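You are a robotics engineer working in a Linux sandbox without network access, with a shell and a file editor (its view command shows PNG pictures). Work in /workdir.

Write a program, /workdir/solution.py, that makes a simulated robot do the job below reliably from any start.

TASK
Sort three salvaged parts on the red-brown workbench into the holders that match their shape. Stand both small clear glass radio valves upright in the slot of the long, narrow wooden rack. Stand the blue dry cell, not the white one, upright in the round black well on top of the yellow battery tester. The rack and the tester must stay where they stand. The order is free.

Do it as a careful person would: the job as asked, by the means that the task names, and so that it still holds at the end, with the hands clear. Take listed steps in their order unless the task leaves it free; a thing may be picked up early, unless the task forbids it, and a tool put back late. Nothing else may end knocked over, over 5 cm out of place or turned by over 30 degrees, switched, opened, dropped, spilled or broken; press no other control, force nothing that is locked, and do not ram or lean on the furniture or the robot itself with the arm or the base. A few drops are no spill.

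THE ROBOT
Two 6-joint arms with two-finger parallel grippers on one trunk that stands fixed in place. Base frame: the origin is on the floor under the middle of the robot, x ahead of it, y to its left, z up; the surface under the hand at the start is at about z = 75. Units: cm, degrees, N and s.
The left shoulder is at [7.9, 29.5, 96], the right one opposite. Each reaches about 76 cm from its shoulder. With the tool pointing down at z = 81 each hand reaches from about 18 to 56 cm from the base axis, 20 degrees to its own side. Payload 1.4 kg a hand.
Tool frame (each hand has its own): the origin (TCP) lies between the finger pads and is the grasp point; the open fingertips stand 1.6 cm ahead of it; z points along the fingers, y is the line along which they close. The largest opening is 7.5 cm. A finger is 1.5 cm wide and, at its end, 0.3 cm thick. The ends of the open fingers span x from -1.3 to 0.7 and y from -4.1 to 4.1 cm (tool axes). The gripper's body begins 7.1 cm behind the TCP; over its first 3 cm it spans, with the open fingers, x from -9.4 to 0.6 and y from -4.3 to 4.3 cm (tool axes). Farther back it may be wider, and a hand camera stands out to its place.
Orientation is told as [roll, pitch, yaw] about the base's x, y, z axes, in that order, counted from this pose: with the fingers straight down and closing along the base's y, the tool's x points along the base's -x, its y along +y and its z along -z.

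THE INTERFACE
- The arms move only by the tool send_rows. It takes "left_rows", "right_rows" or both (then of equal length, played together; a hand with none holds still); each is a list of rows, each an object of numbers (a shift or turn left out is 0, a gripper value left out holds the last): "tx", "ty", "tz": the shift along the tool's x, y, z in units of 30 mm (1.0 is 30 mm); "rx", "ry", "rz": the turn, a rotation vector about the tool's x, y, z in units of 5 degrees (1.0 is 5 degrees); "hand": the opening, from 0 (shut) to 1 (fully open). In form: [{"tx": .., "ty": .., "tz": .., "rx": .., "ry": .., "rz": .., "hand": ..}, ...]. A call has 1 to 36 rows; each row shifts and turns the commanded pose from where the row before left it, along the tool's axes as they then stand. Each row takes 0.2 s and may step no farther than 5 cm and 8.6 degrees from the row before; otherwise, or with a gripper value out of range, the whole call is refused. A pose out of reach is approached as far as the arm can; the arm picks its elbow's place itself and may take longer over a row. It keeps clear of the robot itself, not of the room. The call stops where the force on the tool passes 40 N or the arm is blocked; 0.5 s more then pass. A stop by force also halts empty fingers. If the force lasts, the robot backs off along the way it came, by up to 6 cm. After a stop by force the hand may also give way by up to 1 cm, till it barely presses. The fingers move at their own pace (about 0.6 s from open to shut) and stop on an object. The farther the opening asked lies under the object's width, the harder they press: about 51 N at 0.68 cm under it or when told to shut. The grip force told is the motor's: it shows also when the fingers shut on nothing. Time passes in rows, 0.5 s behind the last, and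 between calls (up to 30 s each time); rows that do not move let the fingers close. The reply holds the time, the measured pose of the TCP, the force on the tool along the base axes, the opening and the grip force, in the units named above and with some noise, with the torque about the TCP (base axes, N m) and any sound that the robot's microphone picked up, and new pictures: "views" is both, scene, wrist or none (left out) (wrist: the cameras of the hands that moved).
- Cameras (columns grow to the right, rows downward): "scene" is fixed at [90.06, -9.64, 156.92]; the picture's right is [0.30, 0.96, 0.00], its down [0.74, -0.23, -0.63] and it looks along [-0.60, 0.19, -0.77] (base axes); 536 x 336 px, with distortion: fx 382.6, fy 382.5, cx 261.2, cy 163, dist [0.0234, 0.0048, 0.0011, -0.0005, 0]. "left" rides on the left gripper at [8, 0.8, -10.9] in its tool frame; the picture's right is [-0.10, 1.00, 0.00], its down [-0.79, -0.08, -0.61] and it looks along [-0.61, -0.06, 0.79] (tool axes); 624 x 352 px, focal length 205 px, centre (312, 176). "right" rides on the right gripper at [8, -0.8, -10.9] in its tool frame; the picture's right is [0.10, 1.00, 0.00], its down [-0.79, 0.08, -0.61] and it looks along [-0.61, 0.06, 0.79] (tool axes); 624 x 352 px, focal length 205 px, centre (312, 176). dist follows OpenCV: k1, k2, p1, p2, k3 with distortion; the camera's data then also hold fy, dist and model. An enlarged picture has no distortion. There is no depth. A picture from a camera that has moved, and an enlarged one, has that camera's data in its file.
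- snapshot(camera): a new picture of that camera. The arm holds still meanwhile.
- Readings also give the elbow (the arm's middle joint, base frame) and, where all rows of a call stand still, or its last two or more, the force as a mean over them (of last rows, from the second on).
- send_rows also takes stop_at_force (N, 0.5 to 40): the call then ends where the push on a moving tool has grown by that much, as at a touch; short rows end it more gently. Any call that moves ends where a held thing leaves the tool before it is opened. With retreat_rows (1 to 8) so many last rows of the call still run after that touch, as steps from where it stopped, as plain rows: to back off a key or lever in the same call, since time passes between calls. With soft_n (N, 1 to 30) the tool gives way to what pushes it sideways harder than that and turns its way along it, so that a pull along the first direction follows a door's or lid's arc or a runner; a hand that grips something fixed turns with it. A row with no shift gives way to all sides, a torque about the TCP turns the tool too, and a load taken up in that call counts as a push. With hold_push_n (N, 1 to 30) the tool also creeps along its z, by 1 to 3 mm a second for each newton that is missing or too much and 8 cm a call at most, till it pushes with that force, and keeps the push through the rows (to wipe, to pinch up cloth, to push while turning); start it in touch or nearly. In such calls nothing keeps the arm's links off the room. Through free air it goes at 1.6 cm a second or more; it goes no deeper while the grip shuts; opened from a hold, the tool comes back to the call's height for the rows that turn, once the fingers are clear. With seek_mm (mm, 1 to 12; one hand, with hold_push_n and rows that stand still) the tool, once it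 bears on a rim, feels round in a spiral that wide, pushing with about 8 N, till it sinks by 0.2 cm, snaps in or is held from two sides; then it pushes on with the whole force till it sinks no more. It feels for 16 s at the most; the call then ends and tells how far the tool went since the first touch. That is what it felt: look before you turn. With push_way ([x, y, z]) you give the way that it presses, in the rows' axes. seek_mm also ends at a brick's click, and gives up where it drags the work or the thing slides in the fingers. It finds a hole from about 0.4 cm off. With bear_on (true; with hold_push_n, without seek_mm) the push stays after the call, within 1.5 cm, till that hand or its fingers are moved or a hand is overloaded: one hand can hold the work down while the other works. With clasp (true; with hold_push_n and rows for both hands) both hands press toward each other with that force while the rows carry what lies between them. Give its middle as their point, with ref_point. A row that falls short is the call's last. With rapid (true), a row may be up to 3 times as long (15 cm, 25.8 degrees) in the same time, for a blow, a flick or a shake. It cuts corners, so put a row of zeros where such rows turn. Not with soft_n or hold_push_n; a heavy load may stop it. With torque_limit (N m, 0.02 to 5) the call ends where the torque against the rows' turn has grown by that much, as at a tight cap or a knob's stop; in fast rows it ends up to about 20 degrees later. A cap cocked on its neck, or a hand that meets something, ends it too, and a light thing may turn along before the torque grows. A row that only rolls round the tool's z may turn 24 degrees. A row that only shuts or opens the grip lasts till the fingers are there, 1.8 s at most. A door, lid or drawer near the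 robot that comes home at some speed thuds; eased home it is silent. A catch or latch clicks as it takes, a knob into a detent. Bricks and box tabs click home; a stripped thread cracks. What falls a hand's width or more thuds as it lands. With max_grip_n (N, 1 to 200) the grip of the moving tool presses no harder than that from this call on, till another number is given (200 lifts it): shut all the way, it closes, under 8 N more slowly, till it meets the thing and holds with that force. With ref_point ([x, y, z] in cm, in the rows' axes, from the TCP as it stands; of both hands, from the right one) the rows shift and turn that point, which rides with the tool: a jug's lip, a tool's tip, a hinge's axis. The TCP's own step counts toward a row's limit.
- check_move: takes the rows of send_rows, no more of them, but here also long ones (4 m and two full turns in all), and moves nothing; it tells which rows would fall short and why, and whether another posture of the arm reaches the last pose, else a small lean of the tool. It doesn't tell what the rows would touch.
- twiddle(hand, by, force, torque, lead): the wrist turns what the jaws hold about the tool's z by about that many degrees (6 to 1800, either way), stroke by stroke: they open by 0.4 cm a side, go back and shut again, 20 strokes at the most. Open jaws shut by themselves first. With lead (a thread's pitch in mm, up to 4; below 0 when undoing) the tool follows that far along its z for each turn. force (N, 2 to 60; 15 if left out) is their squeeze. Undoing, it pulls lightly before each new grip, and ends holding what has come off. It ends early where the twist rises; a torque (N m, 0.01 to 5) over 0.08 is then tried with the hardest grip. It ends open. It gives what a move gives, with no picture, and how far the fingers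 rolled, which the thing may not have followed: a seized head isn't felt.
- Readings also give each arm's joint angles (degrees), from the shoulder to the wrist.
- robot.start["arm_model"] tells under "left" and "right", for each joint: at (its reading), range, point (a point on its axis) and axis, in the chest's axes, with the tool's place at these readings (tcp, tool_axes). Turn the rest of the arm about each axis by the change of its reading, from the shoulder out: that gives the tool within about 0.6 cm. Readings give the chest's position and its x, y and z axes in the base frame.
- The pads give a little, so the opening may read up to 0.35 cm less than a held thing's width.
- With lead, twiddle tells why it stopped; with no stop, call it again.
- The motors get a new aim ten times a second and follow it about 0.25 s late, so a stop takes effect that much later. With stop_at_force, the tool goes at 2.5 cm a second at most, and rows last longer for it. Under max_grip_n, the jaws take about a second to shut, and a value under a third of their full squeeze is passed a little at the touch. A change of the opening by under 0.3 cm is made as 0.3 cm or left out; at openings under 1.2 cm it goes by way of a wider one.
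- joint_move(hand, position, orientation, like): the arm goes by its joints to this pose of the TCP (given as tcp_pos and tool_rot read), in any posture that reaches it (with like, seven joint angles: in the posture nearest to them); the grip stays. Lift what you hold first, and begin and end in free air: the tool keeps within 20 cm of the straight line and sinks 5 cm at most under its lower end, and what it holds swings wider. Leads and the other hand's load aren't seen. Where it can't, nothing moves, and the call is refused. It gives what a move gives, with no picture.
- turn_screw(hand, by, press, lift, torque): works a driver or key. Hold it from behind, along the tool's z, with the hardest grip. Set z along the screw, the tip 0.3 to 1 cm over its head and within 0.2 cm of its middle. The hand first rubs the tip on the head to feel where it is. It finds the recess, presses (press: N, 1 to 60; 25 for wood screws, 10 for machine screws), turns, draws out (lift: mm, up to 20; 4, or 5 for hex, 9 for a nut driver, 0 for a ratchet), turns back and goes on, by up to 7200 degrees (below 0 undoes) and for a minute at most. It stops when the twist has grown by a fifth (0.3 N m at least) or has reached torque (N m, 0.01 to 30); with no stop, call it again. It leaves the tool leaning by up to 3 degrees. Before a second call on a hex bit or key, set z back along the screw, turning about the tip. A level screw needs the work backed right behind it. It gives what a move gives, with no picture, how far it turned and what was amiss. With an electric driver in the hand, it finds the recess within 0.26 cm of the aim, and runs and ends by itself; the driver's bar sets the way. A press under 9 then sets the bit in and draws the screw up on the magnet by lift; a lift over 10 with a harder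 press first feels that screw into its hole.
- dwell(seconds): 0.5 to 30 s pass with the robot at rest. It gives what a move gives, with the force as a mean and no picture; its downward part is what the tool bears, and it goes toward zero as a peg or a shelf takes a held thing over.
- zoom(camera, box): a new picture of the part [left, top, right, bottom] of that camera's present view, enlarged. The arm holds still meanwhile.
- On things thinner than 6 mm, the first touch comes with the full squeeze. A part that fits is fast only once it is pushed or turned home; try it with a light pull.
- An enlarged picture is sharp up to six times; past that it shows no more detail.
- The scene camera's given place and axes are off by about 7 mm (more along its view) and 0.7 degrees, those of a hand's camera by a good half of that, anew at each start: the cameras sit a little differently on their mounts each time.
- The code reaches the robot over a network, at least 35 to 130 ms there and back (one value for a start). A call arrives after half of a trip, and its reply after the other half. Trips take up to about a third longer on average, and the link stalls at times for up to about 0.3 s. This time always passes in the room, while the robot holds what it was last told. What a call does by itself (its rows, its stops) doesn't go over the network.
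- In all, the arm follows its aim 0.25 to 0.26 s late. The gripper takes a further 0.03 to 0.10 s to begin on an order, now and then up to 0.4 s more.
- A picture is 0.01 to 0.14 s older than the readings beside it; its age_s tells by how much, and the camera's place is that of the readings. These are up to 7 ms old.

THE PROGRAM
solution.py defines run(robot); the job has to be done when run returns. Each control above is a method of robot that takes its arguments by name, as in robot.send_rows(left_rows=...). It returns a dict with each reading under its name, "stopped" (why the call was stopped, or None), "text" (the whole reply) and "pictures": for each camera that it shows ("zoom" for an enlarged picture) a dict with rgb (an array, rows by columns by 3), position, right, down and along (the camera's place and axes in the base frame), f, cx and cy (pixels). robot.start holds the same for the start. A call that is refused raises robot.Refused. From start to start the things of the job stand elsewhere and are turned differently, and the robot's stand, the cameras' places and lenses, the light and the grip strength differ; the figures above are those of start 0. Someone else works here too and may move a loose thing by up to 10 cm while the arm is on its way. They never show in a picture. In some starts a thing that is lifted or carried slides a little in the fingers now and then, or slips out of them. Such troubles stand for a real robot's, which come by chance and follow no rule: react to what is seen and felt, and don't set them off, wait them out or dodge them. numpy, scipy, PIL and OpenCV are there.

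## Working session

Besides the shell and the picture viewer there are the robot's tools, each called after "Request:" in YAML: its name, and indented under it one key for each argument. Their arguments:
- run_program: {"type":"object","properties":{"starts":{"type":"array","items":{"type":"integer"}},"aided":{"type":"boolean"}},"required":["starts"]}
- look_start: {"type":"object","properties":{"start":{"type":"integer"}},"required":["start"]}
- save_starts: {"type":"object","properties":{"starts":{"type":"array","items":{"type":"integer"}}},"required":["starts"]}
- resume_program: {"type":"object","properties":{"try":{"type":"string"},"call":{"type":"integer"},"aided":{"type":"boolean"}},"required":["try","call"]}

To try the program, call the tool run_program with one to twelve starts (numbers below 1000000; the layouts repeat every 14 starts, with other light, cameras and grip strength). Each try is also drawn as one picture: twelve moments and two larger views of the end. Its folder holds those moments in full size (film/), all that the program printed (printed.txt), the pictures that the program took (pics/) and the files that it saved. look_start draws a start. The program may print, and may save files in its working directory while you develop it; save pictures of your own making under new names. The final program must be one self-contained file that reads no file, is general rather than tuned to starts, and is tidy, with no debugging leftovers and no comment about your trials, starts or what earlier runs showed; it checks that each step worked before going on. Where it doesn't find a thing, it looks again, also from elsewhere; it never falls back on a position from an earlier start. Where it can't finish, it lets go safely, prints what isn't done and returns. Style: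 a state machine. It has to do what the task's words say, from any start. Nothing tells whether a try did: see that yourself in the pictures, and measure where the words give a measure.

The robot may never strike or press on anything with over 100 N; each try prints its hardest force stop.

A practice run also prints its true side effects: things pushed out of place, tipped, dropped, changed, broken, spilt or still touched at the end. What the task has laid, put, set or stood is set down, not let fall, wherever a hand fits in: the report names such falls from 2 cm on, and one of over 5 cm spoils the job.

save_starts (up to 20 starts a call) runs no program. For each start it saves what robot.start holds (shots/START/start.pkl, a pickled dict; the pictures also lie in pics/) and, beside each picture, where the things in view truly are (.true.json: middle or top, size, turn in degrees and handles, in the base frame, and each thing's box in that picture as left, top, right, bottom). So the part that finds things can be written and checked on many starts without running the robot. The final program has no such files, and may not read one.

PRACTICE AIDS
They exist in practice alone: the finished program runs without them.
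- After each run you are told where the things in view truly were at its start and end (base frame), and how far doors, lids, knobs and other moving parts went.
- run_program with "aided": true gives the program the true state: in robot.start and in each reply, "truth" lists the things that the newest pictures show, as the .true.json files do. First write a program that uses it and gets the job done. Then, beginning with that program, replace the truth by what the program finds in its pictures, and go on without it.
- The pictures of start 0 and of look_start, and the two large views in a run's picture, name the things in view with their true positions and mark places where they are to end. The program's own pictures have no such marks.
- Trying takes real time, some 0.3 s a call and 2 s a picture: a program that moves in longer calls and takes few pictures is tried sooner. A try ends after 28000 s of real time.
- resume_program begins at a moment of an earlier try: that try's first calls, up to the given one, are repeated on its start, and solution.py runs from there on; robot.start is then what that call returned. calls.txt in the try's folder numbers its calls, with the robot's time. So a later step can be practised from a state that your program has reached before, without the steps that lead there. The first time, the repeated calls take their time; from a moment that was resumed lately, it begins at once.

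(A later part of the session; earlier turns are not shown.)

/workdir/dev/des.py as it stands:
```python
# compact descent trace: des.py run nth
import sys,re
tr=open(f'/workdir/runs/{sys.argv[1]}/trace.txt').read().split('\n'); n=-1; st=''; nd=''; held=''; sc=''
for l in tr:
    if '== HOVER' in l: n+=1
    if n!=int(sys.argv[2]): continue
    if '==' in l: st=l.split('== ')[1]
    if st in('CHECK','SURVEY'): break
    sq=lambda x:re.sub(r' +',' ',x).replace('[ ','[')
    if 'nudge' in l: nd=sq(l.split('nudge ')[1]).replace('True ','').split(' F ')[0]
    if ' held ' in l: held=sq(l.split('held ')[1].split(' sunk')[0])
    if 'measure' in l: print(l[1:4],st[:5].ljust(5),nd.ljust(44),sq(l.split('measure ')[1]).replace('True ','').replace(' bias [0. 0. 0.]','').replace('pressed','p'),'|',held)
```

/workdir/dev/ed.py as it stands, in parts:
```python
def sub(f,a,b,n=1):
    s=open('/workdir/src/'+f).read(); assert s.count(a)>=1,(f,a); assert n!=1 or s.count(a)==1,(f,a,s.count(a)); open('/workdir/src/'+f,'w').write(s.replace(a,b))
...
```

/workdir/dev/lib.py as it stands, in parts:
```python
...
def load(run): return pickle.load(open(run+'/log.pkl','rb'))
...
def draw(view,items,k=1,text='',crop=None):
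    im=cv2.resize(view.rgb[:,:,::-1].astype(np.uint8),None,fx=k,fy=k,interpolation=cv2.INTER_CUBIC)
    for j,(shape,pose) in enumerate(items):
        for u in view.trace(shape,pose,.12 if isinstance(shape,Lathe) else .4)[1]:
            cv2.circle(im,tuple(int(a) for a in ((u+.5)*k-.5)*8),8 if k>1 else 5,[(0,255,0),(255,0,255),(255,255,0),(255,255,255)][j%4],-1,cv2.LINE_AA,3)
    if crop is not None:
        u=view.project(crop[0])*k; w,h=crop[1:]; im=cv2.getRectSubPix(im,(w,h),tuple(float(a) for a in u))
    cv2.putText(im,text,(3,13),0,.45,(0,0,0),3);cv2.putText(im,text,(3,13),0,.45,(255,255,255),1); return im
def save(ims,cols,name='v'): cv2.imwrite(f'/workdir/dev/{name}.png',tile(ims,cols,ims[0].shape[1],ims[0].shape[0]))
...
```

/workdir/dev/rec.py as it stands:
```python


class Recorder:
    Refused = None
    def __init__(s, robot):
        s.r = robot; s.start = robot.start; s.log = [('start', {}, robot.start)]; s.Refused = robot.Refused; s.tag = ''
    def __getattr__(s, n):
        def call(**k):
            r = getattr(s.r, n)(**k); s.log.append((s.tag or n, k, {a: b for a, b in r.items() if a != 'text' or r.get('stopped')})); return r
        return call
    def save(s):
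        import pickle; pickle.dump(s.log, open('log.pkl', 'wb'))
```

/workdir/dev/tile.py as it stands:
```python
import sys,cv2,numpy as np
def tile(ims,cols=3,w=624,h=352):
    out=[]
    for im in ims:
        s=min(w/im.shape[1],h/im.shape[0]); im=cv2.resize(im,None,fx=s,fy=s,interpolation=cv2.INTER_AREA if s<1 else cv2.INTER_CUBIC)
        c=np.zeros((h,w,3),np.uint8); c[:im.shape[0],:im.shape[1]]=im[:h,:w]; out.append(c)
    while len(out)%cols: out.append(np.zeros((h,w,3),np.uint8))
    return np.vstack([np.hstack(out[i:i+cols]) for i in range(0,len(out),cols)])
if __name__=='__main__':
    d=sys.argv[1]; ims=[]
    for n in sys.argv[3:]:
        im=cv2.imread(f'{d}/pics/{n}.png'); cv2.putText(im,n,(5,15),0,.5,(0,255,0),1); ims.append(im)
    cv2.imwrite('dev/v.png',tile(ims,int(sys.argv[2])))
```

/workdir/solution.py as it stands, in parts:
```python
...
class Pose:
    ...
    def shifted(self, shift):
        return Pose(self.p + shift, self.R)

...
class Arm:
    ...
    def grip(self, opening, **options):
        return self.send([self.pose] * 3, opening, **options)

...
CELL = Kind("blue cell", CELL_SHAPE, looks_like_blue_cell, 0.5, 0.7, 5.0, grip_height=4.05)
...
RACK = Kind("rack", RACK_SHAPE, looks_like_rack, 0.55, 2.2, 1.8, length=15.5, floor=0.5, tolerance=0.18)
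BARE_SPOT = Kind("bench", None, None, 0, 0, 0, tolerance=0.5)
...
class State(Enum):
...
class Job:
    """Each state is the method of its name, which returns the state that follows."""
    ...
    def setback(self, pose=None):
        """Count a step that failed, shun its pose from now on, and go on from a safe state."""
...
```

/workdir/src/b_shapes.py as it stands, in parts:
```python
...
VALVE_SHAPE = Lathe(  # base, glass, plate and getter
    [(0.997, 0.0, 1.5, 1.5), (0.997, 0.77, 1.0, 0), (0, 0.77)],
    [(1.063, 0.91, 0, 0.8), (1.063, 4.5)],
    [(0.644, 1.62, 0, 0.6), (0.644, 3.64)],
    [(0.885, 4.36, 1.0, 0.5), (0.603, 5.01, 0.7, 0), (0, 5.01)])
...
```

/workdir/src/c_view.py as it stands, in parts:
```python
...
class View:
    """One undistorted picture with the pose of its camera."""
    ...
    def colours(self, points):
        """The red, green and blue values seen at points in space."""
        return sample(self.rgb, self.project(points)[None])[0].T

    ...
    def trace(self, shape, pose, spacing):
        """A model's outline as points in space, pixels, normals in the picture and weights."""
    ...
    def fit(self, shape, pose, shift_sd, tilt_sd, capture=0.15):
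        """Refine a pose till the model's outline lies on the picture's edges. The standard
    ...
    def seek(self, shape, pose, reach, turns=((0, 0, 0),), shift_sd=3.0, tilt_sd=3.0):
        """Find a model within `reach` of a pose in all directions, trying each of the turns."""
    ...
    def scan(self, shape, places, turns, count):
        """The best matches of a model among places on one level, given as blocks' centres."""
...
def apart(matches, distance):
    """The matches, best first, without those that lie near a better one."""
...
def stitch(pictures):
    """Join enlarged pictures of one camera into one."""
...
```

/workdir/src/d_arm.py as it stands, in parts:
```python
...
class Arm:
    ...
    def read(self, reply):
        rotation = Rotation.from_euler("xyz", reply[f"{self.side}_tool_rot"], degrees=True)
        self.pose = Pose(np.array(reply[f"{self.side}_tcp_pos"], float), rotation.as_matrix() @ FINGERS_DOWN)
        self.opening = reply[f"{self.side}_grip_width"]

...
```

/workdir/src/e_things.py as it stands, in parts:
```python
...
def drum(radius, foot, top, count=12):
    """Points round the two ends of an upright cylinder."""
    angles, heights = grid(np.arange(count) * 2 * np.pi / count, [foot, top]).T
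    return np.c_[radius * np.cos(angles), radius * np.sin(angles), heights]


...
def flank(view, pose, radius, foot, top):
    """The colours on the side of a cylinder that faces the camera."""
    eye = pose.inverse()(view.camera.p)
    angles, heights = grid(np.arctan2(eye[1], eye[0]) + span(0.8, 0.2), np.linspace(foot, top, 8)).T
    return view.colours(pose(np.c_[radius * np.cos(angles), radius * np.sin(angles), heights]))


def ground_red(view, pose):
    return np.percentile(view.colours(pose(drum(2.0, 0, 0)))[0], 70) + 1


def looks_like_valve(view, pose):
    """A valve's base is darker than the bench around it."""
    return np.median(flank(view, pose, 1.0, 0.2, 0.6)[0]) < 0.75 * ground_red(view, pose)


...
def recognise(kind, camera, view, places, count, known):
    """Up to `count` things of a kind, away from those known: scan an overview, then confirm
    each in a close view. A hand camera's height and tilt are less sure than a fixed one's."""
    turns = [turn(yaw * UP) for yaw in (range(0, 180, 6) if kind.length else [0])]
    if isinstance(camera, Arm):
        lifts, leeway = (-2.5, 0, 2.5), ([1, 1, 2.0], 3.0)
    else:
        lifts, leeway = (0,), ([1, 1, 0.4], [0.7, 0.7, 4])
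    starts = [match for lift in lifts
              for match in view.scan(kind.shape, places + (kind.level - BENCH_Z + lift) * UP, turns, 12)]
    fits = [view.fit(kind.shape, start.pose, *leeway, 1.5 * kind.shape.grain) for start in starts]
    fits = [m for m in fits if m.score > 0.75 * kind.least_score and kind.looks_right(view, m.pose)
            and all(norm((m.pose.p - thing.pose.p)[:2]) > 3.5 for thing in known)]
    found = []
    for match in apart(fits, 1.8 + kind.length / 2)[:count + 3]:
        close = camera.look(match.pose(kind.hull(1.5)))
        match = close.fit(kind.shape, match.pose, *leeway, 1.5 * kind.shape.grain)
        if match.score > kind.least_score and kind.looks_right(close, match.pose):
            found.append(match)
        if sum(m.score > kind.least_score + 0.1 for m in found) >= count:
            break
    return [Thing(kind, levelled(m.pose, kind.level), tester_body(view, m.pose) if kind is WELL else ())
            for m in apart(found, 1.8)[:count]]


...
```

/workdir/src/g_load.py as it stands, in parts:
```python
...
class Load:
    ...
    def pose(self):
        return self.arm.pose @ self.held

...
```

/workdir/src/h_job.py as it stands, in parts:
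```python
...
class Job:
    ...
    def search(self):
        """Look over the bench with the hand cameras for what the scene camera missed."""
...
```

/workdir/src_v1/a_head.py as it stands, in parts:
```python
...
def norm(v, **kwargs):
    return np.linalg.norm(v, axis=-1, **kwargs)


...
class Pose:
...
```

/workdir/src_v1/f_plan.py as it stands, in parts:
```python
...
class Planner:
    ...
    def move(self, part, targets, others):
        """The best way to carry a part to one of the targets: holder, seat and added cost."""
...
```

```bash
cd /workdir/dev; python3 des.py 017_start41 1; echo; python3 des.py 017_start42 0; echo; python3 des.py 017_start43 1; echo; python3 des.py 017_start45 2
```

```text
 97 HOVER                                              h 3.70 miss [0.73 -0.25] p 0.00 | [1.43 0.02 3.72] dtilt 0.65
100 ALIGN [-0.67 0.21 -1.04] got [-0.68 0.23 -1.13]    h 2.58 miss [-0. -0.06] p 0 | [1.44 0.02 3.71] dtilt 0.66
103 ALIGN [0.05 0.03 -1. ] got [-0.07 -0.05 -0.96]     h 1.59 miss [-0.13 -0.05] p 0 | [1.46 0.01 3.7 ] dtilt 0.76
106 ALIGN [0.18 0.01 -0.99] got [-0.08 -0.04 -1.16]    h 0.42 miss [-0.24 -0.17] p 0 | [1.46 0.01 3.7 ] dtilt 0.79
109 ALIGN [0.24 0.17 0.01] got [0.26 0.06 0.02]        h 0.43 miss [0.04 -0.11] p 0.00 | [1.44 0.02 3.72] dtilt 0.70
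112 ALIGN [-0.04 0.11 -0.01] got [0.01 0.07 0.01]      h 0.41 miss [0.07 -0.05] p 0.00 | [1.43 0.02 3.72] dtilt 0.68
115 SINK  [-0.03 0.03 -0.71] got [0.26 0.12 -0.34]     h 0.05 miss [0.34 0.05] p 0.27 | [1.43 0.02 3.72] dtilt 0.69
118 BACK_ [-0.04 0.02 0.7 ] got [-0.37 0. 0.22]        h 0.22 miss [-0.04 0.06] p 0.00 | [1.43 0.02 3.71] dtilt 0.62
121 SINK  [0.07 -0.08 -0.51] got [0.18 -0.04 -0.18]    h 0.05 miss [0.14 0.1 ] p 0.27 | [1.43 0.02 3.71] dtilt 0.60
124 SINK  [0.02 -0.01 -0.4 ] got [0.04 -0.01 -0.02]    h 0.05 miss [0.15 0.1 ] p 0.59 | [1.43 0.02 3.72] dtilt 0.57
127 BACK_ [-0.06 0.04 1.12] got [-0.05 0. 0.5 ]        h 0.41 miss [0.08 0.11] p 0.00 bias [0.06 0.01 -0.05] | [1.49 0.01 3.77] dtilt 0.38
130 ALIGN [-0.08 -0.11 -0. ] got [-0.03 -0.02 0.16]    h 0.53 miss [0.03 0.11] p 0.00 bias [0.06 0.01 -0.05] | [1.49 0.01 3.78] dtilt 0.44
133 ALIGN [-0.03 -0.11 0. ] got [0.05 -0.12 -0. ]      h 0.52 miss [0.05 0.04] p 0.00 bias [0.06 0.01 -0.05] | [1.49 0.01 3.79] dtilt 0.51
136 SINK  [-0.01 -0.07 -0.82] got [-0.16 -0.1 -0.73]   h -0.23 miss [-0.1 -0.07] p 0 bias [0.06 0.01 -0.05] | [1.48 0.01 3.8 ] dtilt 0.53
139 SINK  [0.13 0.05 -0.55] got [0.21 0.06 -0.61]      h -0.84 miss [0.06 -0. ] p 0 bias [0.06 0.01 -0.05] | [1.47 0.01 3.81] dtilt 0.53
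142 SINK  [0.03 -0.02 -0.55] got [-0.02 -0.01 -0.38]   h -1.24 miss [0.07 -0.01] p 0.07 bias [0.06 0.01 -0.05] | [1.46 0.01 3.83] dtilt 0.46
145 SINK  [0.02 -0.01 -0.35] got [-0.03 -0.08 -0.29]   h -1.57 miss [0.07 -0.09] p 0.01 bias [0.06 0.01 -0.05] | [1.44 0.01 3.84] dtilt 0.44
148 SINK  [0.02 -0.01 -0.35] got [0.01 -0.01 -0.02]    h -1.57 miss [0.09 -0.1 ] p 0.28 bias [0.06 0.01 -0.05] | [1.43 -0.01 3.86] dtilt 0.35

 40 HOVER                                              h 3.37 miss [0. -0.35] p 0.00 | [2.52 0.04 2.84] dtilt 1.04
 43 ALIGN [-0.19 0.26 -1.01] got [-0.14 0.18 -1.11]    h 2.30 miss [0. -0.14] p 0 | [2.52 0.03 2.84] dtilt 0.91
 46 ALIGN [-0.05 0.1 -1. ] got [-0.19 0.2 -1.17]       h 1.19 miss [0. 0.13] p 0 | [2.52 0.03 2.84] dtilt 0.95
 49 ALIGN [0.12 -0.09 -0.79] got [-0.13 0.01 -1.26]    h -0.04 miss [0. 0.21] p 0 | [2.51 0.05 2.85] dtilt 1.15
 52 BACK_ [-0.02 -0. 0.44] got [0.25 -0.13 0.59]       h 0.60 miss [0. -0.19] p 0.00 | [2.47 0.05 2.88] dtilt 1.27
 55 ALIGN [-0.13 0.14 -0.01] got [-0.18 0.02 -0.11]    h 0.55 miss [0. -0.06] p 0.00 | [2.49 0.05 2.87] dtilt 1.35
 58 SINK  [-0. 0.04 -0.85] got [-0.05 0.07 -0.68]      h -0.05 miss [0. -0.03] p 0.17 | [2.47 0.05 2.89] dtilt 1.37
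 61 SINK  [0.02 0. -0.4 ] got [-0.01 -0. -0.37]        h -0.34 miss [0. -0.04] p 0.20 | [2.47 0.05 2.89] dtilt 1.28
 64 SINK  [0.02 0. -0.55] got [-0.23 0.12 -0.93]       h -1.23 miss [0. 0.15] p 0 | [2.43 0.04 2.93] dtilt 1.18
 67 SINK  [0.01 0. -0.35] got [0.07 -0.09 -0.09]       h -1.25 miss [0. -0.05] p 0.25 | [2.42 0.02 2.94] dtilt 1.02

107 HOVER                                              h 2.94 miss [0.31 -0.04] p 0.00 | [1.91 -0.01 3.58] dtilt 0.11
110 ALIGN [-0.32 0.02 -1. ] got [-0.29 -0.03 -0.97]    h 1.97 miss [-0.01 -0.12] p 0 | [1.91 -0.01 3.57] dtilt 0.24
113 ALIGN [-0. 0.11 -1. ] got [0.04 0.18 -0.96]        h 1.02 miss [-0.01 0.06] p 0 | [1.89 -0. 3.58] dtilt 0.44
116 ALIGN [0.01 -0.07 -0.62] got [-0.05 -0.1 -0.67]    h 0.38 miss [-0.16 -0.06] p 0 | [1.94 -0.02 3.54] dtilt 0.25
119 ALIGN [0.16 0.06 -0. ] got [0.18 0.01 -0.05]       h 0.37 miss [-0.01 -0.03] p 0.00 | [1.94 -0.02 3.53] dtilt 0.36
122 SINK  [0.01 0.02 -0.67] got [0.36 0.11 -0.35]      h 0.06 miss [0.32 0.11] p 0.28 | [1.94 -0.01 3.52] dtilt 0.39
125 BACK_ [0.01 0.01 0.7 ] got [-0.45 -0.13 0.16]      h 0.19 miss [-0.11 -0.01] p 0.00 | [1.93 -0.01 3.52] dtilt 0.49
128 ALIGN [0.11 0.01 0.11] got [0.18 0.01 0.17]        h 0.39 miss [0.04 0.03] p 0.00 | [1.93 -0.01 3.52] dtilt 0.54
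131 SINK  [-0.05 -0.04 -0.69] got [-0.07 -0.03 -0.66]  h -0.26 miss [-0.05 -0.01] p 0 | [1.94 -0.01 3.52] dtilt 0.45
134 SINK  [-0. -0.01 -0.55] got [0. -0.06 -0.58]       h -0.84 miss [-0.06 -0.09] p 0 | [1.95 -0.02 3.53] dtilt 0.22
137 SINK  [-0. -0.01 -0.55] got [0.01 0.01 -0.58]      h -1.44 miss [-0.03 -0.08] p 0 | [1.93 -0.02 3.55] dtilt 0.22
140 SINK  [-0. -0. -0.35] got [0.05 0.03 -0.03]        h -1.49 miss [0.07 -0.03] p 0.22 | [1.91 -0. 3.58] dtilt 0.06

166 HOVER                                              h 4.83 miss [0. -0.23] p 0.00 | [2.5 -0.07 2.52] dtilt 1.20
169 ALIGN [-0.12 0.12 -1.01] got [-0.23 0.11 -1.09]    h 3.79 miss [0. -0.05] p 0 | [2.49 -0.06 2.55] dtilt 1.03
172 ALIGN [0.01 -0. -1. ] got [-0.04 0.02 -0.97]       h 2.90 miss [0. -0.06] p 0.02 | [2.48 -0.06 2.55] dtilt 1.02
175 ALIGN [0.01 -0. -1. ] got [-0.29 0.06 -1.41]       h 1.54 miss [0. 0.16] p 0 | [2.48 -0.06 2.55] dtilt 1.03
178 ALIGN [0.17 -0.15 -0.99] got [-0.01 0.01 -1.24]    h 0.34 miss [0. 0.1] p 0 | [2.47 -0.06 2.57] dtilt 0.92
181 SINK  [0.11 -0.1 -0.64] got [0.37 -0.27 -0.38]     h -0.02 miss [0.04 -0.41] p 0.20 | [2.44 -0.05 2.61] dtilt 0.86
184 BACK_ [-0.04 0.03 0.68] got [-0.1 0.02 0.58]       h 0.60 miss [0.04 -0.38] p 0.00 | [2.44 -0.05 2.61] dtilt 0.98
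187 ALIGN [-0.3 0.22 -0.03] got [-0.32 0.12 -0.01]     h 0.64 miss [0. -0.07] p 0.00 | [2.46 -0.05 2.6 ] dtilt 0.96
190 SINK  [0. 0.01 -0.94] got [-0.13 0.09 -0.75]       h -0.02 miss [0. 0.02] p 0.20 | [2.44 -0.06 2.61] dtilt 1.03
193 SINK  [0.02 -0.02 -0.4 ] got [-0.05 -0.04 -0.53]   h -0.49 miss [0. -0.01] p 0.05 | [2.44 -0.06 2.61] dtilt 1.01
196 SINK  [0.03 -0.02 -0.55] got [-0.12 0.03 -0.58]    h -1.03 miss [0. 0.02] p 0 | [2.43 -0.07 2.63] dtilt 1.43
199 SINK  [0.02 -0.01 -0.35] got [0.01 -0.02 -0.32]    h -1.28 miss [0. -0.06] p 0.02 | [2.42 -0.07 2.62] dtilt 1.42
202 SINK  [0.02 -0.01 -0.35] got [0.04 -0.06 -0.11]    h -1.29 miss [0. -0.17] p 0.28 | [2.42 -0.06 2.63] dtilt 1.37
```

```bash
cd /workdir; sed -n 184,200p runs/017_start40/trace.txt | cut -c1-200; sed -n 332,362p runs/017_start40/trace.txt | cut -c1-200; cat dev/pic.py
```

```text
[134   146] == SURVEY
[135   148]    travel right True [ 57.05 -16.    90.  ] err [-0.04 -0.04 -0.04]
[136   153]    travel right True [ 28.   -38.01 100.  ] err [0.35 0.03 0.61]
[145   153]        fit valve 0.60 [47.87  6.05 75.17] d [ 0.   -0.01  0.06] tilt 0.23
[146   153]        fit cell 0.62 [ 50.18 -30.67  75.13] d [0.04 0.06 0.07] tilt 0.23
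[147   153]        fit cell 0.29 [43.18 65.95 74.83] d [-0.1   0.06 -0.07] tilt 0.80
[148   153]        fit cell 0.29 [45.67 63.49 75.05] d [ 0.02 -0.05  0.07] tilt 0.70
[149   153]        fit cell 0.29 [52.8  56.42 74.83] d [-0.05  0.05 -0.05] tilt 0.71
[149   153] == SEARCH
[150   161]    travel left True [37.72 15.2  97.  ] err [-0.22  0.58 -0.18]
[157   161]        fit valve 0.34 [ 55.89 -64.84  72.98] d [-0.07  0.53  0.18] tilt 1.78
[158   161]        fit valve 0.33 [ 53.75 -58.34  74.68] d [ 0.15 -0.42 -0.13] tilt 6.42
[159   167]    travel left True [ 28.    37.99 100.  ] err [ 0.34 -0.47 -0.03]
[160   173]    travel right True [ 37.72 -15.22  97.  ] err [-0.65  0.07 -0.01]
[167   173]        fit valve 0.71 [49.6   9.14 77.16] d [-0.41 -0.53  0.54] tilt 3.15
[167   173] == PLAN
[167   173]   things [('rack', [64.0, 1.5, 75.0]), ("tester's well", [56.4, -17.7, 78.0]), ('valve', [47.9, 6.0, 75.0]), ('valve', [49.6, 9.1, 75.0]), ('blue cell', [56.4, -17.7, 78.0]), ('white cell'
[223   242] == SURVEY
[224   244]    travel right True [60.24 -0.58 90.  ] err [ 0.04 -0.01  0.41]
[225   250]    travel right True [ 28.   -38.01 100.  ] err [-0.4   0.49 -0.06]
[234   250]        fit cell 0.61 [ 50.19 -30.66  75.14] d [0.05 0.07 0.08] tilt 0.30
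[235   250]        fit cell 0.29 [46.26 62.88 75.04] d [ 0.   -0.05  0.03] tilt 0.92
[236   250]        fit cell 0.30 [53.4  55.78 74.88] d [-0.04  0.02 -0.03] tilt 0.90
[237   250]        fit cell 0.29 [43.18 65.95 74.82] d [-0.11  0.06 -0.07] tilt 0.83
[237   250] == SEARCH
[238   259]    travel left True [37.72 15.2  97.  ] err [-0.17  0.4  -0.14]
[245   259]        fit valve 0.40 [66.35 -8.07 71.24] d [ 1.07 -0.82 -0.71] tilt 2.02
[246   259]        fit valve 0.34 [ 56.02 -65.03  72.86] d [-0.09  0.57  0.2 ] tilt 1.67
[247   259]        fit valve 0.32 [66.6  -5.18 72.52] d [ 0.03 -0.09 -0.03] tilt 0.81
[248   259]        fit valve 0.30 [ 51.65 -51.42  77.66] d [-0.03  0.24  0.09] tilt 0.67
[249   265]    travel left True [ 28.    37.99 100.  ] err [ 0.31 -0.19  0.02]
[250   271]    travel right True [ 37.72 -15.22  97.  ] err [-0.12 -0.45  0.2 ]
[257   271]        fit valve 0.57 [73.97 16.97 78.  ] d [-0.57 -0.42  0.33] tilt 1.85
[257   271] == PLAN
[257   271]   things [('rack', [64.0, 1.5, 75.0]), ("tester's well", [56.4, -17.7, 78.0]), ('valve', [74.0, 17.0, 75.0]), ('blue cell', [56.4, -17.7, 78.0]), ('valve', [60.3, -2.1, 75.5]), ('white cel
[257   271]   plan 21.89 left valve [73.97 16.97 75.  ] -> rack [65.02  2.59 75.5 ] lean 56.00
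[257   271] == APPROACH
[258   277]    travel right True [ 28.   -38.01 100.  ] err [0.39 0.29 0.04]
[260   287]    travel left True [59.74 19.69 88.  ] err [-0.33  0.44 -0.1 ]
[261   287]        seek fingers 0.83 [58.91 20.04 88.28] d [-0.58 -0.1   0.37] tilt 124.95
[261   287]    calib True [-0.02  0.21  0.66 -0.12  0.01  0.21]
[262   287]        seek valve 0.68 [72.   13.74 75.01] d [-1.97 -3.23  0.01] tilt 2.88
[262   287] == STRADDLE
[264   297]    travel left True [72.01 13.33 83.1 ] err [ 0.39 -0.39  1.16]
[265   297]        seek valve 0.72 [72.27 14.14 75.2 ] d [0.27 0.41 0.19] tilt 2.96
[266   299]    nudge True [-0.18  0.77  0.04] got [-0.4   0.75 -0.38] F [-7.6  1.6  0.1]
[267   299]        seek valve 0.73 [72.17 14.14 75.23] d [-0.1  -0.01  0.03] tilt 2.93
[268   301]    nudge True [-0.02  0.15 -2.19] got [-0.12  0.09 -1.84] F [-4.   1.2  0.5]
# usage: pic.py run call call ... : annotated zoom pictures
from lib import *
run='/workdir/runs/'+sys.argv[1]; L=load(run); F=pickle.load(open(run+'/fits.pkl','rb'))
SH={'valve':VALVE_SHAPE,'cell':CELL_SHAPE,'well':WELL_SHAPE,'rack':RACK_SHAPE}
ims=[]
for a in sys.argv[2:]:
    plain=a.endswith('p'); i=int(a.rstrip('p'))
    v=View(L[i][2]['pictures']['zoom']); items=[]; txt=f'{i} {L[i][0]}'
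    fs=[f for f in F if f[0]==i and f[2] in SH]
    if fs:
        f=max(fs,key=lambda f:f[3]); v.camera=Pose(f[6],f[7]); txt+=f' {f[2]} {f[3]:.2f}'
        if not plain: items=[(SH[f[2]],Pose(f[4],f[5]))]
    im=draw(v,items,1,txt); ims.append(cv2.resize(im,(420,int(420*im.shape[0]/im.shape[1])),interpolation=cv2.INTER_AREA))
save(ims,3)
```

```bash
cd /workdir/dev; cat > t36.py <<'E'
from lib import *
L=load('/workdir/runs/017_start40')
def ov(a,b): return View(stitch([L[i][2]['pictures']['zoom'] for i in range(a,b)]))
print([(i,L[i][0],list(L[i][1].keys()),L[i][1].get('camera')) for i in range(1,27)])
sc=ov(3,11); lf=ov(20,26)
P=np.array([71.6,13.8,77.5])
ims=[draw(sc,[],2,'scene',(P,500,400)),draw(lf,[],2,'left',(P,500,400))]
save(ims,2)
for v in (sc,lf):
    m=v.seek(VALVE_SHAPE,Pose(P*[1,1,0]+[0,0,75]),3.0); print(m.score,m.pose.p,looks_like_valve(v,m.pose))
E
python3 t36.py
```

```text
[(1, 'SURVEY', ['left_rows'], None), (2, 'SURVEY', ['right_rows'], None), (3, 'SURVEY', ['camera', 'box'], 'scene'), (4, 'SURVEY', ['camera', 'box'], 'scene'), (5, 'SURVEY', ['camera', 'box'], 'scene'), (6, 'SURVEY', ['camera', 'box'], 'scene'), (7, 'SURVEY', ['camera', 'box'], 'scene'), (8, 'SURVEY', ['camera', 'box'], 'scene'), (9, 'SURVEY', ['camera', 'box'], 'scene'), (10, 'SURVEY', ['camera', 'box'], 'scene'), (11, 'SURVEY', ['camera', 'box'], 'scene'), (12, 'SURVEY', ['camera', 'box'], 'scene'), (13, 'SURVEY', ['camera', 'box'], 'scene'), (14, 'SURVEY', ['camera', 'box'], 'scene'), (15, 'SURVEY', ['camera', 'box'], 'scene'), (16, 'SURVEY', ['camera', 'box'], 'scene'), (17, 'SURVEY', ['camera', 'box'], 'scene'), (18, 'SURVEY', ['camera', 'box'], 'scene'), (19, 'SEARCH', ['left_rows'], None), (20, 'SEARCH', ['camera', 'box'], 'left'), (21, 'SEARCH', ['camera', 'box'], 'left'),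 (22, 'SEARCH', ['camera', 'box'], 'left'), (23, 'SEARCH', ['camera', 'box'], 'left'), (24, 'SEARCH', ['camera', 'box'], 'left'), (25, 'SEARCH', ['camera', 'box'], 'left'), (26, 'SEARCH', ['camera', 'box'], 'left')]
0.6125437221791507 [71.94 13.65 80.82] False
0.2760793324252426 [72.07 11.82 75.55] True
```

View /workdir/dev/v.png

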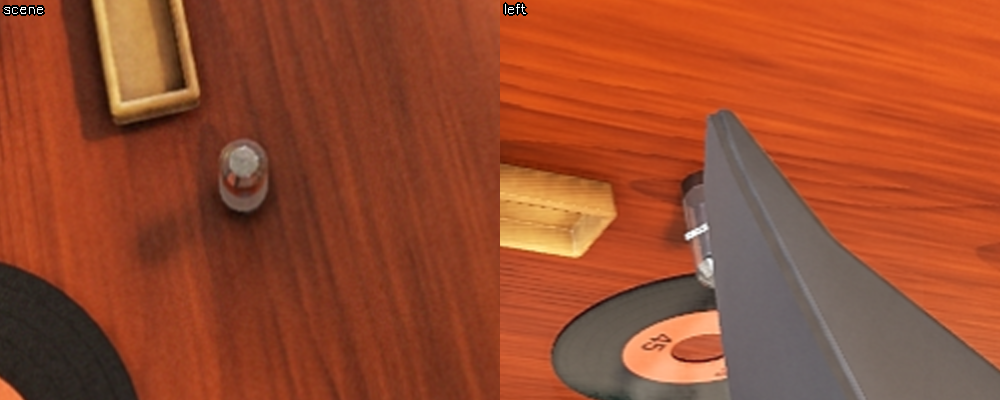

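```bash
cd /workdir/dev; cat t26.py | head -30; ls ../runs | tr '\n' ' '; nproc; free -g | head -2
```

```text
from lib import *
def ov(L):
    i=next(i for i in range(1,9) if 'zoom' in L[i][2].get('pictures',{})); f=L[i][2]['pictures']['zoom']['f']; pics=[]
    while len(pics)<9 and abs(L[i][2]['pictures']['zoom']['f']/f-1)<.015: pics.append(L[i][2]['pictures']['zoom']); i+=1
    return View(stitch(pics))
places=grid(np.arange(14,84,4.),span(64,4),[75.])
if __name__=='__main__':
  for run in sorted(glob.glob('/workdir/runs/01[123]_*'),key=lambda s:int(s.split('start')[1])):
    L=load(run); v=ov(L); t=things(L,'valve rack','top')[0]
    st=v.scan(RACK_SHAPE,places,[turn(y*UP) for y in range(0,180,6)],12)
    fs=[v.fit(RACK_SHAPE,s.pose,[1,1,.4],[.7,.7,4],.375) for s in st]
    tr=[(k,round(float(s.score),2),round(f.score,2),bool(looks_like_rack(v,f.pose))) for k,(s,f) in enumerate(zip(st,fs)) if norm((f.pose.p-t['top'])[:2])<3.5]
    fa=[(round(float(s.score),2),round(f.score,2),bool(looks_like_rack(v,f.pose))) for k,(s,f) in enumerate(zip(st,fs)) if norm((f.pose.p-t['top'])[:2])>10]
    print(run[-7:],tr[:2],'false',sorted(fa,key=lambda x:-x[1])[:2])
    if run.endswith('t12'):
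        to=v.toned(RACK_SHAPE,1.0); g=np.clip((to+15)*7,0,255).astype(np.uint8); c=v.project(np.array(t['top']))
        m=v.seek(RACK_SHAPE,Pose(np.array(t['top'])-.5*UP,turn(t['yaw']*UP)),2.5); print(m.score)
        save([cv2.cvtColor(cv2.getRectSubPix(g,(500,250),tuple(map(float,c))),cv2.COLOR_GRAY2BGR),draw(v,[(RACK_SHAPE,m.pose)],1,'',(np.array(t['top']),500,250))],2)
002_start0 003_start0 003_start4 004_start4 005_start4 006_start15 006_start16 006_start17 006_start19 006_start20 006_start21 006_start22 006_start23 006_start24 006_start25 006_start26 006_start27 007_start15 008_start15 009_start0 010_start0 011_start0 012_start1 012_start2 012_start3 012_start4 012_start5 012_start6 012_start7 013_start10 013_start11 013_start12 013_start13 013_start8 013_start9 014_start9 015_start11 015_start12 015_start5 015_start6 015_start8 015_start9 016_start28 016_start29 016_start30 016_start31 016_start32 016_start33 016_start34 016_start35 016_start36 016_start37 016_start38 016_start6 017_start39 017_start40 017_start41 017_start42 017_start43 017_start44 017_start45 017_start46 017_start47 017_start48 017_start49 017_start51 2
               total        used        free      shared  buff/cache   available
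Mem:               3           0           1           0           2           3
```

```bash
cd /workdir/dev; cat > t37.py <<'E'
from lib import *
from t26 import ov, places
import json
def truth(s):
    d=json.load(open(glob.glob(f'/workdir/shots/{s%14}/pics/*scene*.true.json')[0])); d=d if isinstance(d,list) else d.get('things',d)
    return [np.array(t['centre']) for t in d if 'centre' in t and 'valve' in t['name'] and 'rack' not in t['name']]
if __name__=='__main__':
    os.makedirs('ovs',exist_ok=True); seen=set()
    for run in sorted(glob.glob('/workdir/runs/01[1-7]_*'),reverse=True):
        s=int(run.split('start')[1])
        if s in seen or not os.path.exists(run+'/log.pkl'): continue
        seen.add(s); L=load(run); v=ov(L); v.rgb=v.rgb.astype(np.uint8)
        pickle.dump((v.camera.p,v.camera.R,v.f,v.centre,v.rgb),open(f'ovs/{s}.pkl','wb'))
    print(sorted(seen))
E
time python3 t37.py
cat > t38.py <<'E'
from lib import *
from t37 import truth, places
def get(s):
    p,R,f,c,rgb=pickle.load(open(f'/workdir/dev/ovs/{s}.pkl','rb'))
    return View(dict(position=p,right=R[:,0],down=R[:,1],along=R[:,2],f=f,cx=c[0]+.5,cy=c[1]+.5,rgb=rgb))
SS=sorted(int(f[:-4]) for f in os.listdir('/workdir/dev/ovs'))
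if __name__=='__main__':
  out=[]
  for s in SS:
    v=get(s); tr=truth(s)
    fits=apart([v.fit(VALVE_SHAPE,m.pose,[1,1,.4],[.7,.7,4],.15) for m in v.scan(VALVE_SHAPE,places,[np.eye(3)],12)],1.8)
    for m in fits:
        if m.score>.33:
            b=np.median(flank(v,m.pose,1,.2,.6),axis=1); g=v.colours(m.pose(drum(2.,0,0)))
            out.append((s,min(norm((m.pose.p-t)[:2]) for t in tr)<2.5,m.score,m.pose.p,b,np.percentile(g,70,axis=1),looks_like_valve(v,m.pose)))
  pickle.dump(out,open('cand.pkl','wb'))
E
time python3 t38.py; python3 - <<'E'
import pickle,numpy as np
np.set_printoptions(precision=1,suppress=True)
o=pickle.load(open('/workdir/dev/cand.pkl','rb'))
T=[x for x in o if x[1]]; print(len(T),len(set(x[0] for x in o)),'scores',np.sort([round(x[2],2) for x in T])[:10]*100)
print('true, ratio sorted'); 
for x in sorted(T,key=lambda x:-x[4][0]/x[5][0])[:12]: print(x[0],round(x[2],2),x[3],x[4],x[5],x[6])
print('false')
for x in sorted([x for x in o if not x[1]],key=lambda x:-x[2])[:25]: print(x[0],round(x[2],2),x[3],x[4],x[5],x[6])
E
```

```text
[0, 1, 2, 3, 4, 5, 6, 7, 8, 9, 10, 11, 12, 13, 28, 29, 30, 31, 32, 33, 34, 35, 36, 37, 38, 39, 40, 41, 42, 43, 44, 45, 46, 47, 48, 49, 51]
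69 37 scores [48. 49. 50. 50. 50. 50. 53. 54. 54. 54.]
true, ratio sorted
40 0.5 [70.9 13.  75. ] [90.3 66.4 56.6] [108.4  50.8  32.3] False
34 0.55 [46.5  4.  75.1] [112.5  81.6  66.8] [168.  125.9 119.8] True
51 0.54 [34.5 -4.1 75.2] [75.5 44.9 37.6] [181.7  74.9  41.5] True
51 0.61 [31.   8.6 75.2] [56.5 33.9 27.6] [142.8  61.7  39.9] True
9 0.68 [32.3  7.4 75. ] [30.5 14.7 10.5] [97.4 37.5 17.7] True
10 0.53 [58.9 17.9 75. ] [44.5 18.7  9.5] [153.8  66.2  33.9] True
41 0.57 [ 43.2 -12.   75. ] [43.6 40.8 40.8] [161.4 115.9 110.3] True
37 0.65 [32.   6.4 75. ] [21.8  9.4  5.9] [88.  38.  21.2] True
5 0.57 [56.  26.5 75.2] [26.1 11.2  7.2] [108.1  43.8  25.7] True
9 0.63 [35.7 -5.2 75. ] [40.6 19.9 11.9] [171.5  61.1  23.7] True
49 0.5 [55.  19.6 75.1] [39.  14.7  8. ] [166.7  87.   54.9] True
47 0.59 [56.6 24.5 75.1] [22.8  9.1  5.1] [99.7 40.8 23.7] True
false
2 0.6 [40.   0.2 75. ] [25.2  7.4  2.3] [161.7  86.4  66. ] True
13 0.59 [ 42.1 -13.6  75.3] [42.7 13.4  5. ] [183.6  78.4  48.1] True
2 0.58 [50.7  4.3 75. ] [18.5  6.   3.3] [104.4  55.   40.9] True
11 0.44 [64.5 66.2 75. ] [40.  30.  19.4] [50.9 32.9 20. ] False
30 0.42 [74.1 60.6 75.1] [46.2 31.2 24. ] [84.9 65.9 59.2] True
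11 0.41 [76.8 61.8 75. ] [54.  37.2 23.6] [90.1 76.  61.3] True
13 0.41 [19.5 -5.5 75. ] [48.3 28.1 15.6] [157.1 105.9  78.5] True
30 0.4 [65.9 62.8 75.1] [58.5 41.8 29.7] [91.1 76.9 71.2] True
11 0.39 [68.5 62.4 75. ] [78.7 61.  44.3] [101.9  76.8  59.4] False
46 0.39 [79.4 64.9 75.1] [88.3 74.3 71.8] [57.5 49.7 50.2] False
12 0.38 [45.8 32.7 75. ] [118.6 110.5 108.5] [244.5 233.2 226.1] True
11 0.38 [82.9 63.9 74.9] [160.3  45.2  33.5] [180.4  79.6  38.8] False
11 0.38 [76.  56.8 74.9] [51.7 34.  22.3] [170.4  74.1  38.3] True
11 0.38 [72.1 58.1 75.2] [34.7 19.4 12. ] [45.1 28.  19.1] False
30 0.38 [73.3 54.9 74.8] [38.4 25.6 19.8] [105.   40.4  27.4] True
49 0.38 [ 45.  -22.4  74.9] [110.3  96.3  94.3] [231.  203.1  86.2] True
30 0.37 [61.8 65.9 74.9] [37.2 23.  16.5] [40.1 25.2 19.5] False
48 0.37 [27.8  1.  75. ] [114.1  81.5  67.6] [251.6 237.3 223.9] True
12 0.37 [47.2 34.2 75. ] [126.4 116.8 113.4] [246.  234.6 227.5] True
10 0.36 [20.5 26.7 74.9] [99.  91.  85.4] [98.2 89.4 84.3] False
48 0.35 [29.3  2.5 75. ] [113.4  85.9  73. ] [250.4 230.1 214.1] True
46 0.35 [82.7 60.9 75. ] [49.3 36.7 37.2] [156.1  64.3  38. ] True
32 0.35 [45.8 39.3 75. ] [121.4 104.5  89. ] [253.4 248.8 233.1] True
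48 0.35 [21.1  5.8 75. ] [161.7 143.1 129.6] [252.1 241.1 227.2] True
5 0.35 [24.3 25.1 75. ] [179.7 165.5 148.8] [254.3 253.3 249.4] True
real	0m4.024s
user	0m2.563s
sys	0m1.483s

real	0m28.204s
user	0m27.474s
sys	0m0.401s
```

```bash
cd /workdir/dev; cat > ev2.py <<'E'
# slides by the held estimate, including the first lift; slip-outs
import sys,glob,re,os,numpy as np
n=0
for run in [r for a in sys.argv[1:] for r in sorted(glob.glob('/workdir/runs/'+a),key=lambda s:(s.split('_')[0],int(s.split('start')[1])))]:
    if not os.path.exists(run+'/trace.txt'): continue
    tr=open(run+'/trace.txt').read().split('\n'); out=[]; prev=None; st=''; n+=1; first=False
    for l in tr:
        if '== ' in l:
            new=l.split('== ')[1]
            if st in('CARRY','HOVER','ALIGN','GRASP','STRADDLE','APPROACH') and new=='SURVEY': out.append(f'{st}->SURVEY@{l[1:4].strip()}')
            st=new
        if '== GRASP' in l: prev=None; first=True
        m=re.search(r' fit (cell|valve) [\d.]+ \[(.*?)\] d \[(.*?)\]',l)
        if m and first and st=='CARRY': prev=(np.array(m.group(2).split(),float)-np.array(m.group(3).split(),float),0); first=False
        m=re.search(r' held \[(.*?)\] dtilt ([\d.]+)',l)
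        if m and prev is not None:
            p=np.array(m.group(1).split(),float); t=float(m.group(2))
            if np.linalg.norm(p-prev[0])>.35 or abs(t-prev[1])>4.5: out.append(f'slide@{l[1:4].strip()} {st} {(p-prev[0]).round(1)} {t:.0f}deg')
            prev=(p,t)
    if out: print(os.path.basename(run),'; '.join(out))
print(n,'runs')
E
python3 ev2.py '01[1-7]_*'
```

```text
013_start9 APPROACH->SURVEY@260
015_start5 slide@99 CARRY [ 1.1 -0.   0.7] 2deg
015_start6 APPROACH->SURVEY@311
015_start9 slide@151 CARRY [-0.3 -0.  -0.2] 6deg
016_start32 slide@97 CARRY [-0.5  0.  -0. ] 1deg
016_start35 slide@209 ALIGN [ 0.4 -0.1 -0.4] 7deg
017_start39 slide@112 CARRY [-0.5 -0.  -0.1] 1deg
017_start40 CARRY->SURVEY@51; slide@97 CARRY [0.6 0.  0.9] 2deg
017_start41 slide@30 CARRY [ 0.3 -0.   0.6] 0deg
44 runs
```

```bash
cd /workdir/dev; cat ed.py; python3 - <<'E'
from ed import *
sub('e_things.py','''    """A valve's base is darker than the bench around it."""
    return np.median(flank(view, pose, 1.0, 0.2, 0.6)[0]) < 0.75 * ground_red(view, pose)''','''    """A valve's base is darker than the bench around it, if only a little in glare."""
    return np.median(flank(view, pose, 1.0, 0.2, 0.6)[0]) < 0.95 * ground_red(view, pose)''')
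sub('e_things.py','''        lifts, leeway = (-2.5, 0, 2.5), ([1, 1, 2.0], 3.0)
    else:
        lifts, leeway = (0,), ([1, 1, 0.4], [0.7, 0.7, 4])''','''        lifts, leeway, doubt = (-2.5, 0, 2.5), ([1, 1, 2.0], 3.0), 4.8
    else:
        lifts, leeway, doubt = (0,), ([1, 1, 0.4], [0.7, 0.7, 4]), 3.0''')
sub('e_things.py','[:2]) > 3.5 for thing in known)]','[:2]) > doubt for thing in known)]')
E
grep -n "doubt" ../src/*.py
```

```text
def sub(f,a,b,n=1):
    s=open('/workdir/src/'+f).read(); assert s.count(a)>=1,(f,a); assert n!=1 or s.count(a)==1,(f,a,s.count(a)); open('/workdir/src/'+f,'w').write(s.replace(a,b))
def cut(f,a,b,new):
    s=open('/workdir/src/'+f).read(); i=s.index(a); j=s.index(b,i) if b else len(s); open('/workdir/src/'+f,'w').write(s[:i]+new+s[j:])
../src/e_things.py:129:        lifts, leeway, doubt = (-2.5, 0, 2.5), ([1, 1, 2.0], 3.0), 4.8
../src/e_things.py:131:        lifts, leeway, doubt = (0,), ([1, 1, 0.4], [0.7, 0.7, 4]), 3.0
../src/e_things.py:136:            and all(norm((m.pose.p - thing.pose.p)[:2]) > doubt for thing in known)]
```

```bash
cd /workdir/dev; cat > fault.py <<'E'


# ======== fault injection (development only)
FAULT = {}
def _once(name):
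    if FAULT.get(name): FAULT[name] -= 1; T('!! fault', name); print('fault', name); return True
_survey = Job.survey
def _sv(s):
    r = _survey(s)
    if 'set' not in FAULT:
        FAULT['set'] = 0
        c = next(t for t in s.loose if t.kind is CELL).pose.p[:2]
        table = {(37.1, -5.7): dict(part=1, holder=1), (52.3, 5.7): dict(refuse=1, entered=1), (33.3, -7.1): dict(drop=1), (28.0, 2.5): dict(rack2=1)}
        FAULT.update(table[min(table, key=lambda k: norm(c - k))])
    return r
Job.survey = _sv
_pl = Job.plan
def _p(s):
    r = _pl(s)
    if r is State.APPROACH:
        m = s.move
        if _once('part'):
            m.part.pose = m.part.pose.shifted(np.array([-2, 7.5, 0])); return _pl(s)
        if _once('holder') or (m.holder.kind is RACK and any(x.holder.kind is RACK for x in s.made) and _once('rack2')):
            m.holder.pose = m.holder.pose.shifted(m.holder.pose.R[:, 1] * 8 * np.sign(-m.holder.pose.R[0, 1])); return _pl(s)
    return r
Job.plan = _p
_al = Job.align
def _a(s):
    if s.descent.height < 1.5 and _once('refuse'): raise s.robot.Refused('made up')
    return _al(s)
Job.align = _a
_sk = Job.sink
def _s(s):
    if s.descent.entered and s.descent.kind is not BARE_SPOT and _once('entered'): return s.setback(s.move.place)
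    return _sk(s)
Job.sink = _s
_lo = lookout
def lookout(arm, pose, thing, height):
    if thing.kind is RACK and _once('drop'): arm.grip(4.0)
    return _lo(arm, pose, thing, height)
E
cd ..; cat src/*.py dev/rec.py dev/dbg.py dev/fault.py > solution.py; python3 -c "exec(compile(open('solution.py').read(),'s','exec'),{'__name__':'__main__'})"
```

```text
(no output)
```

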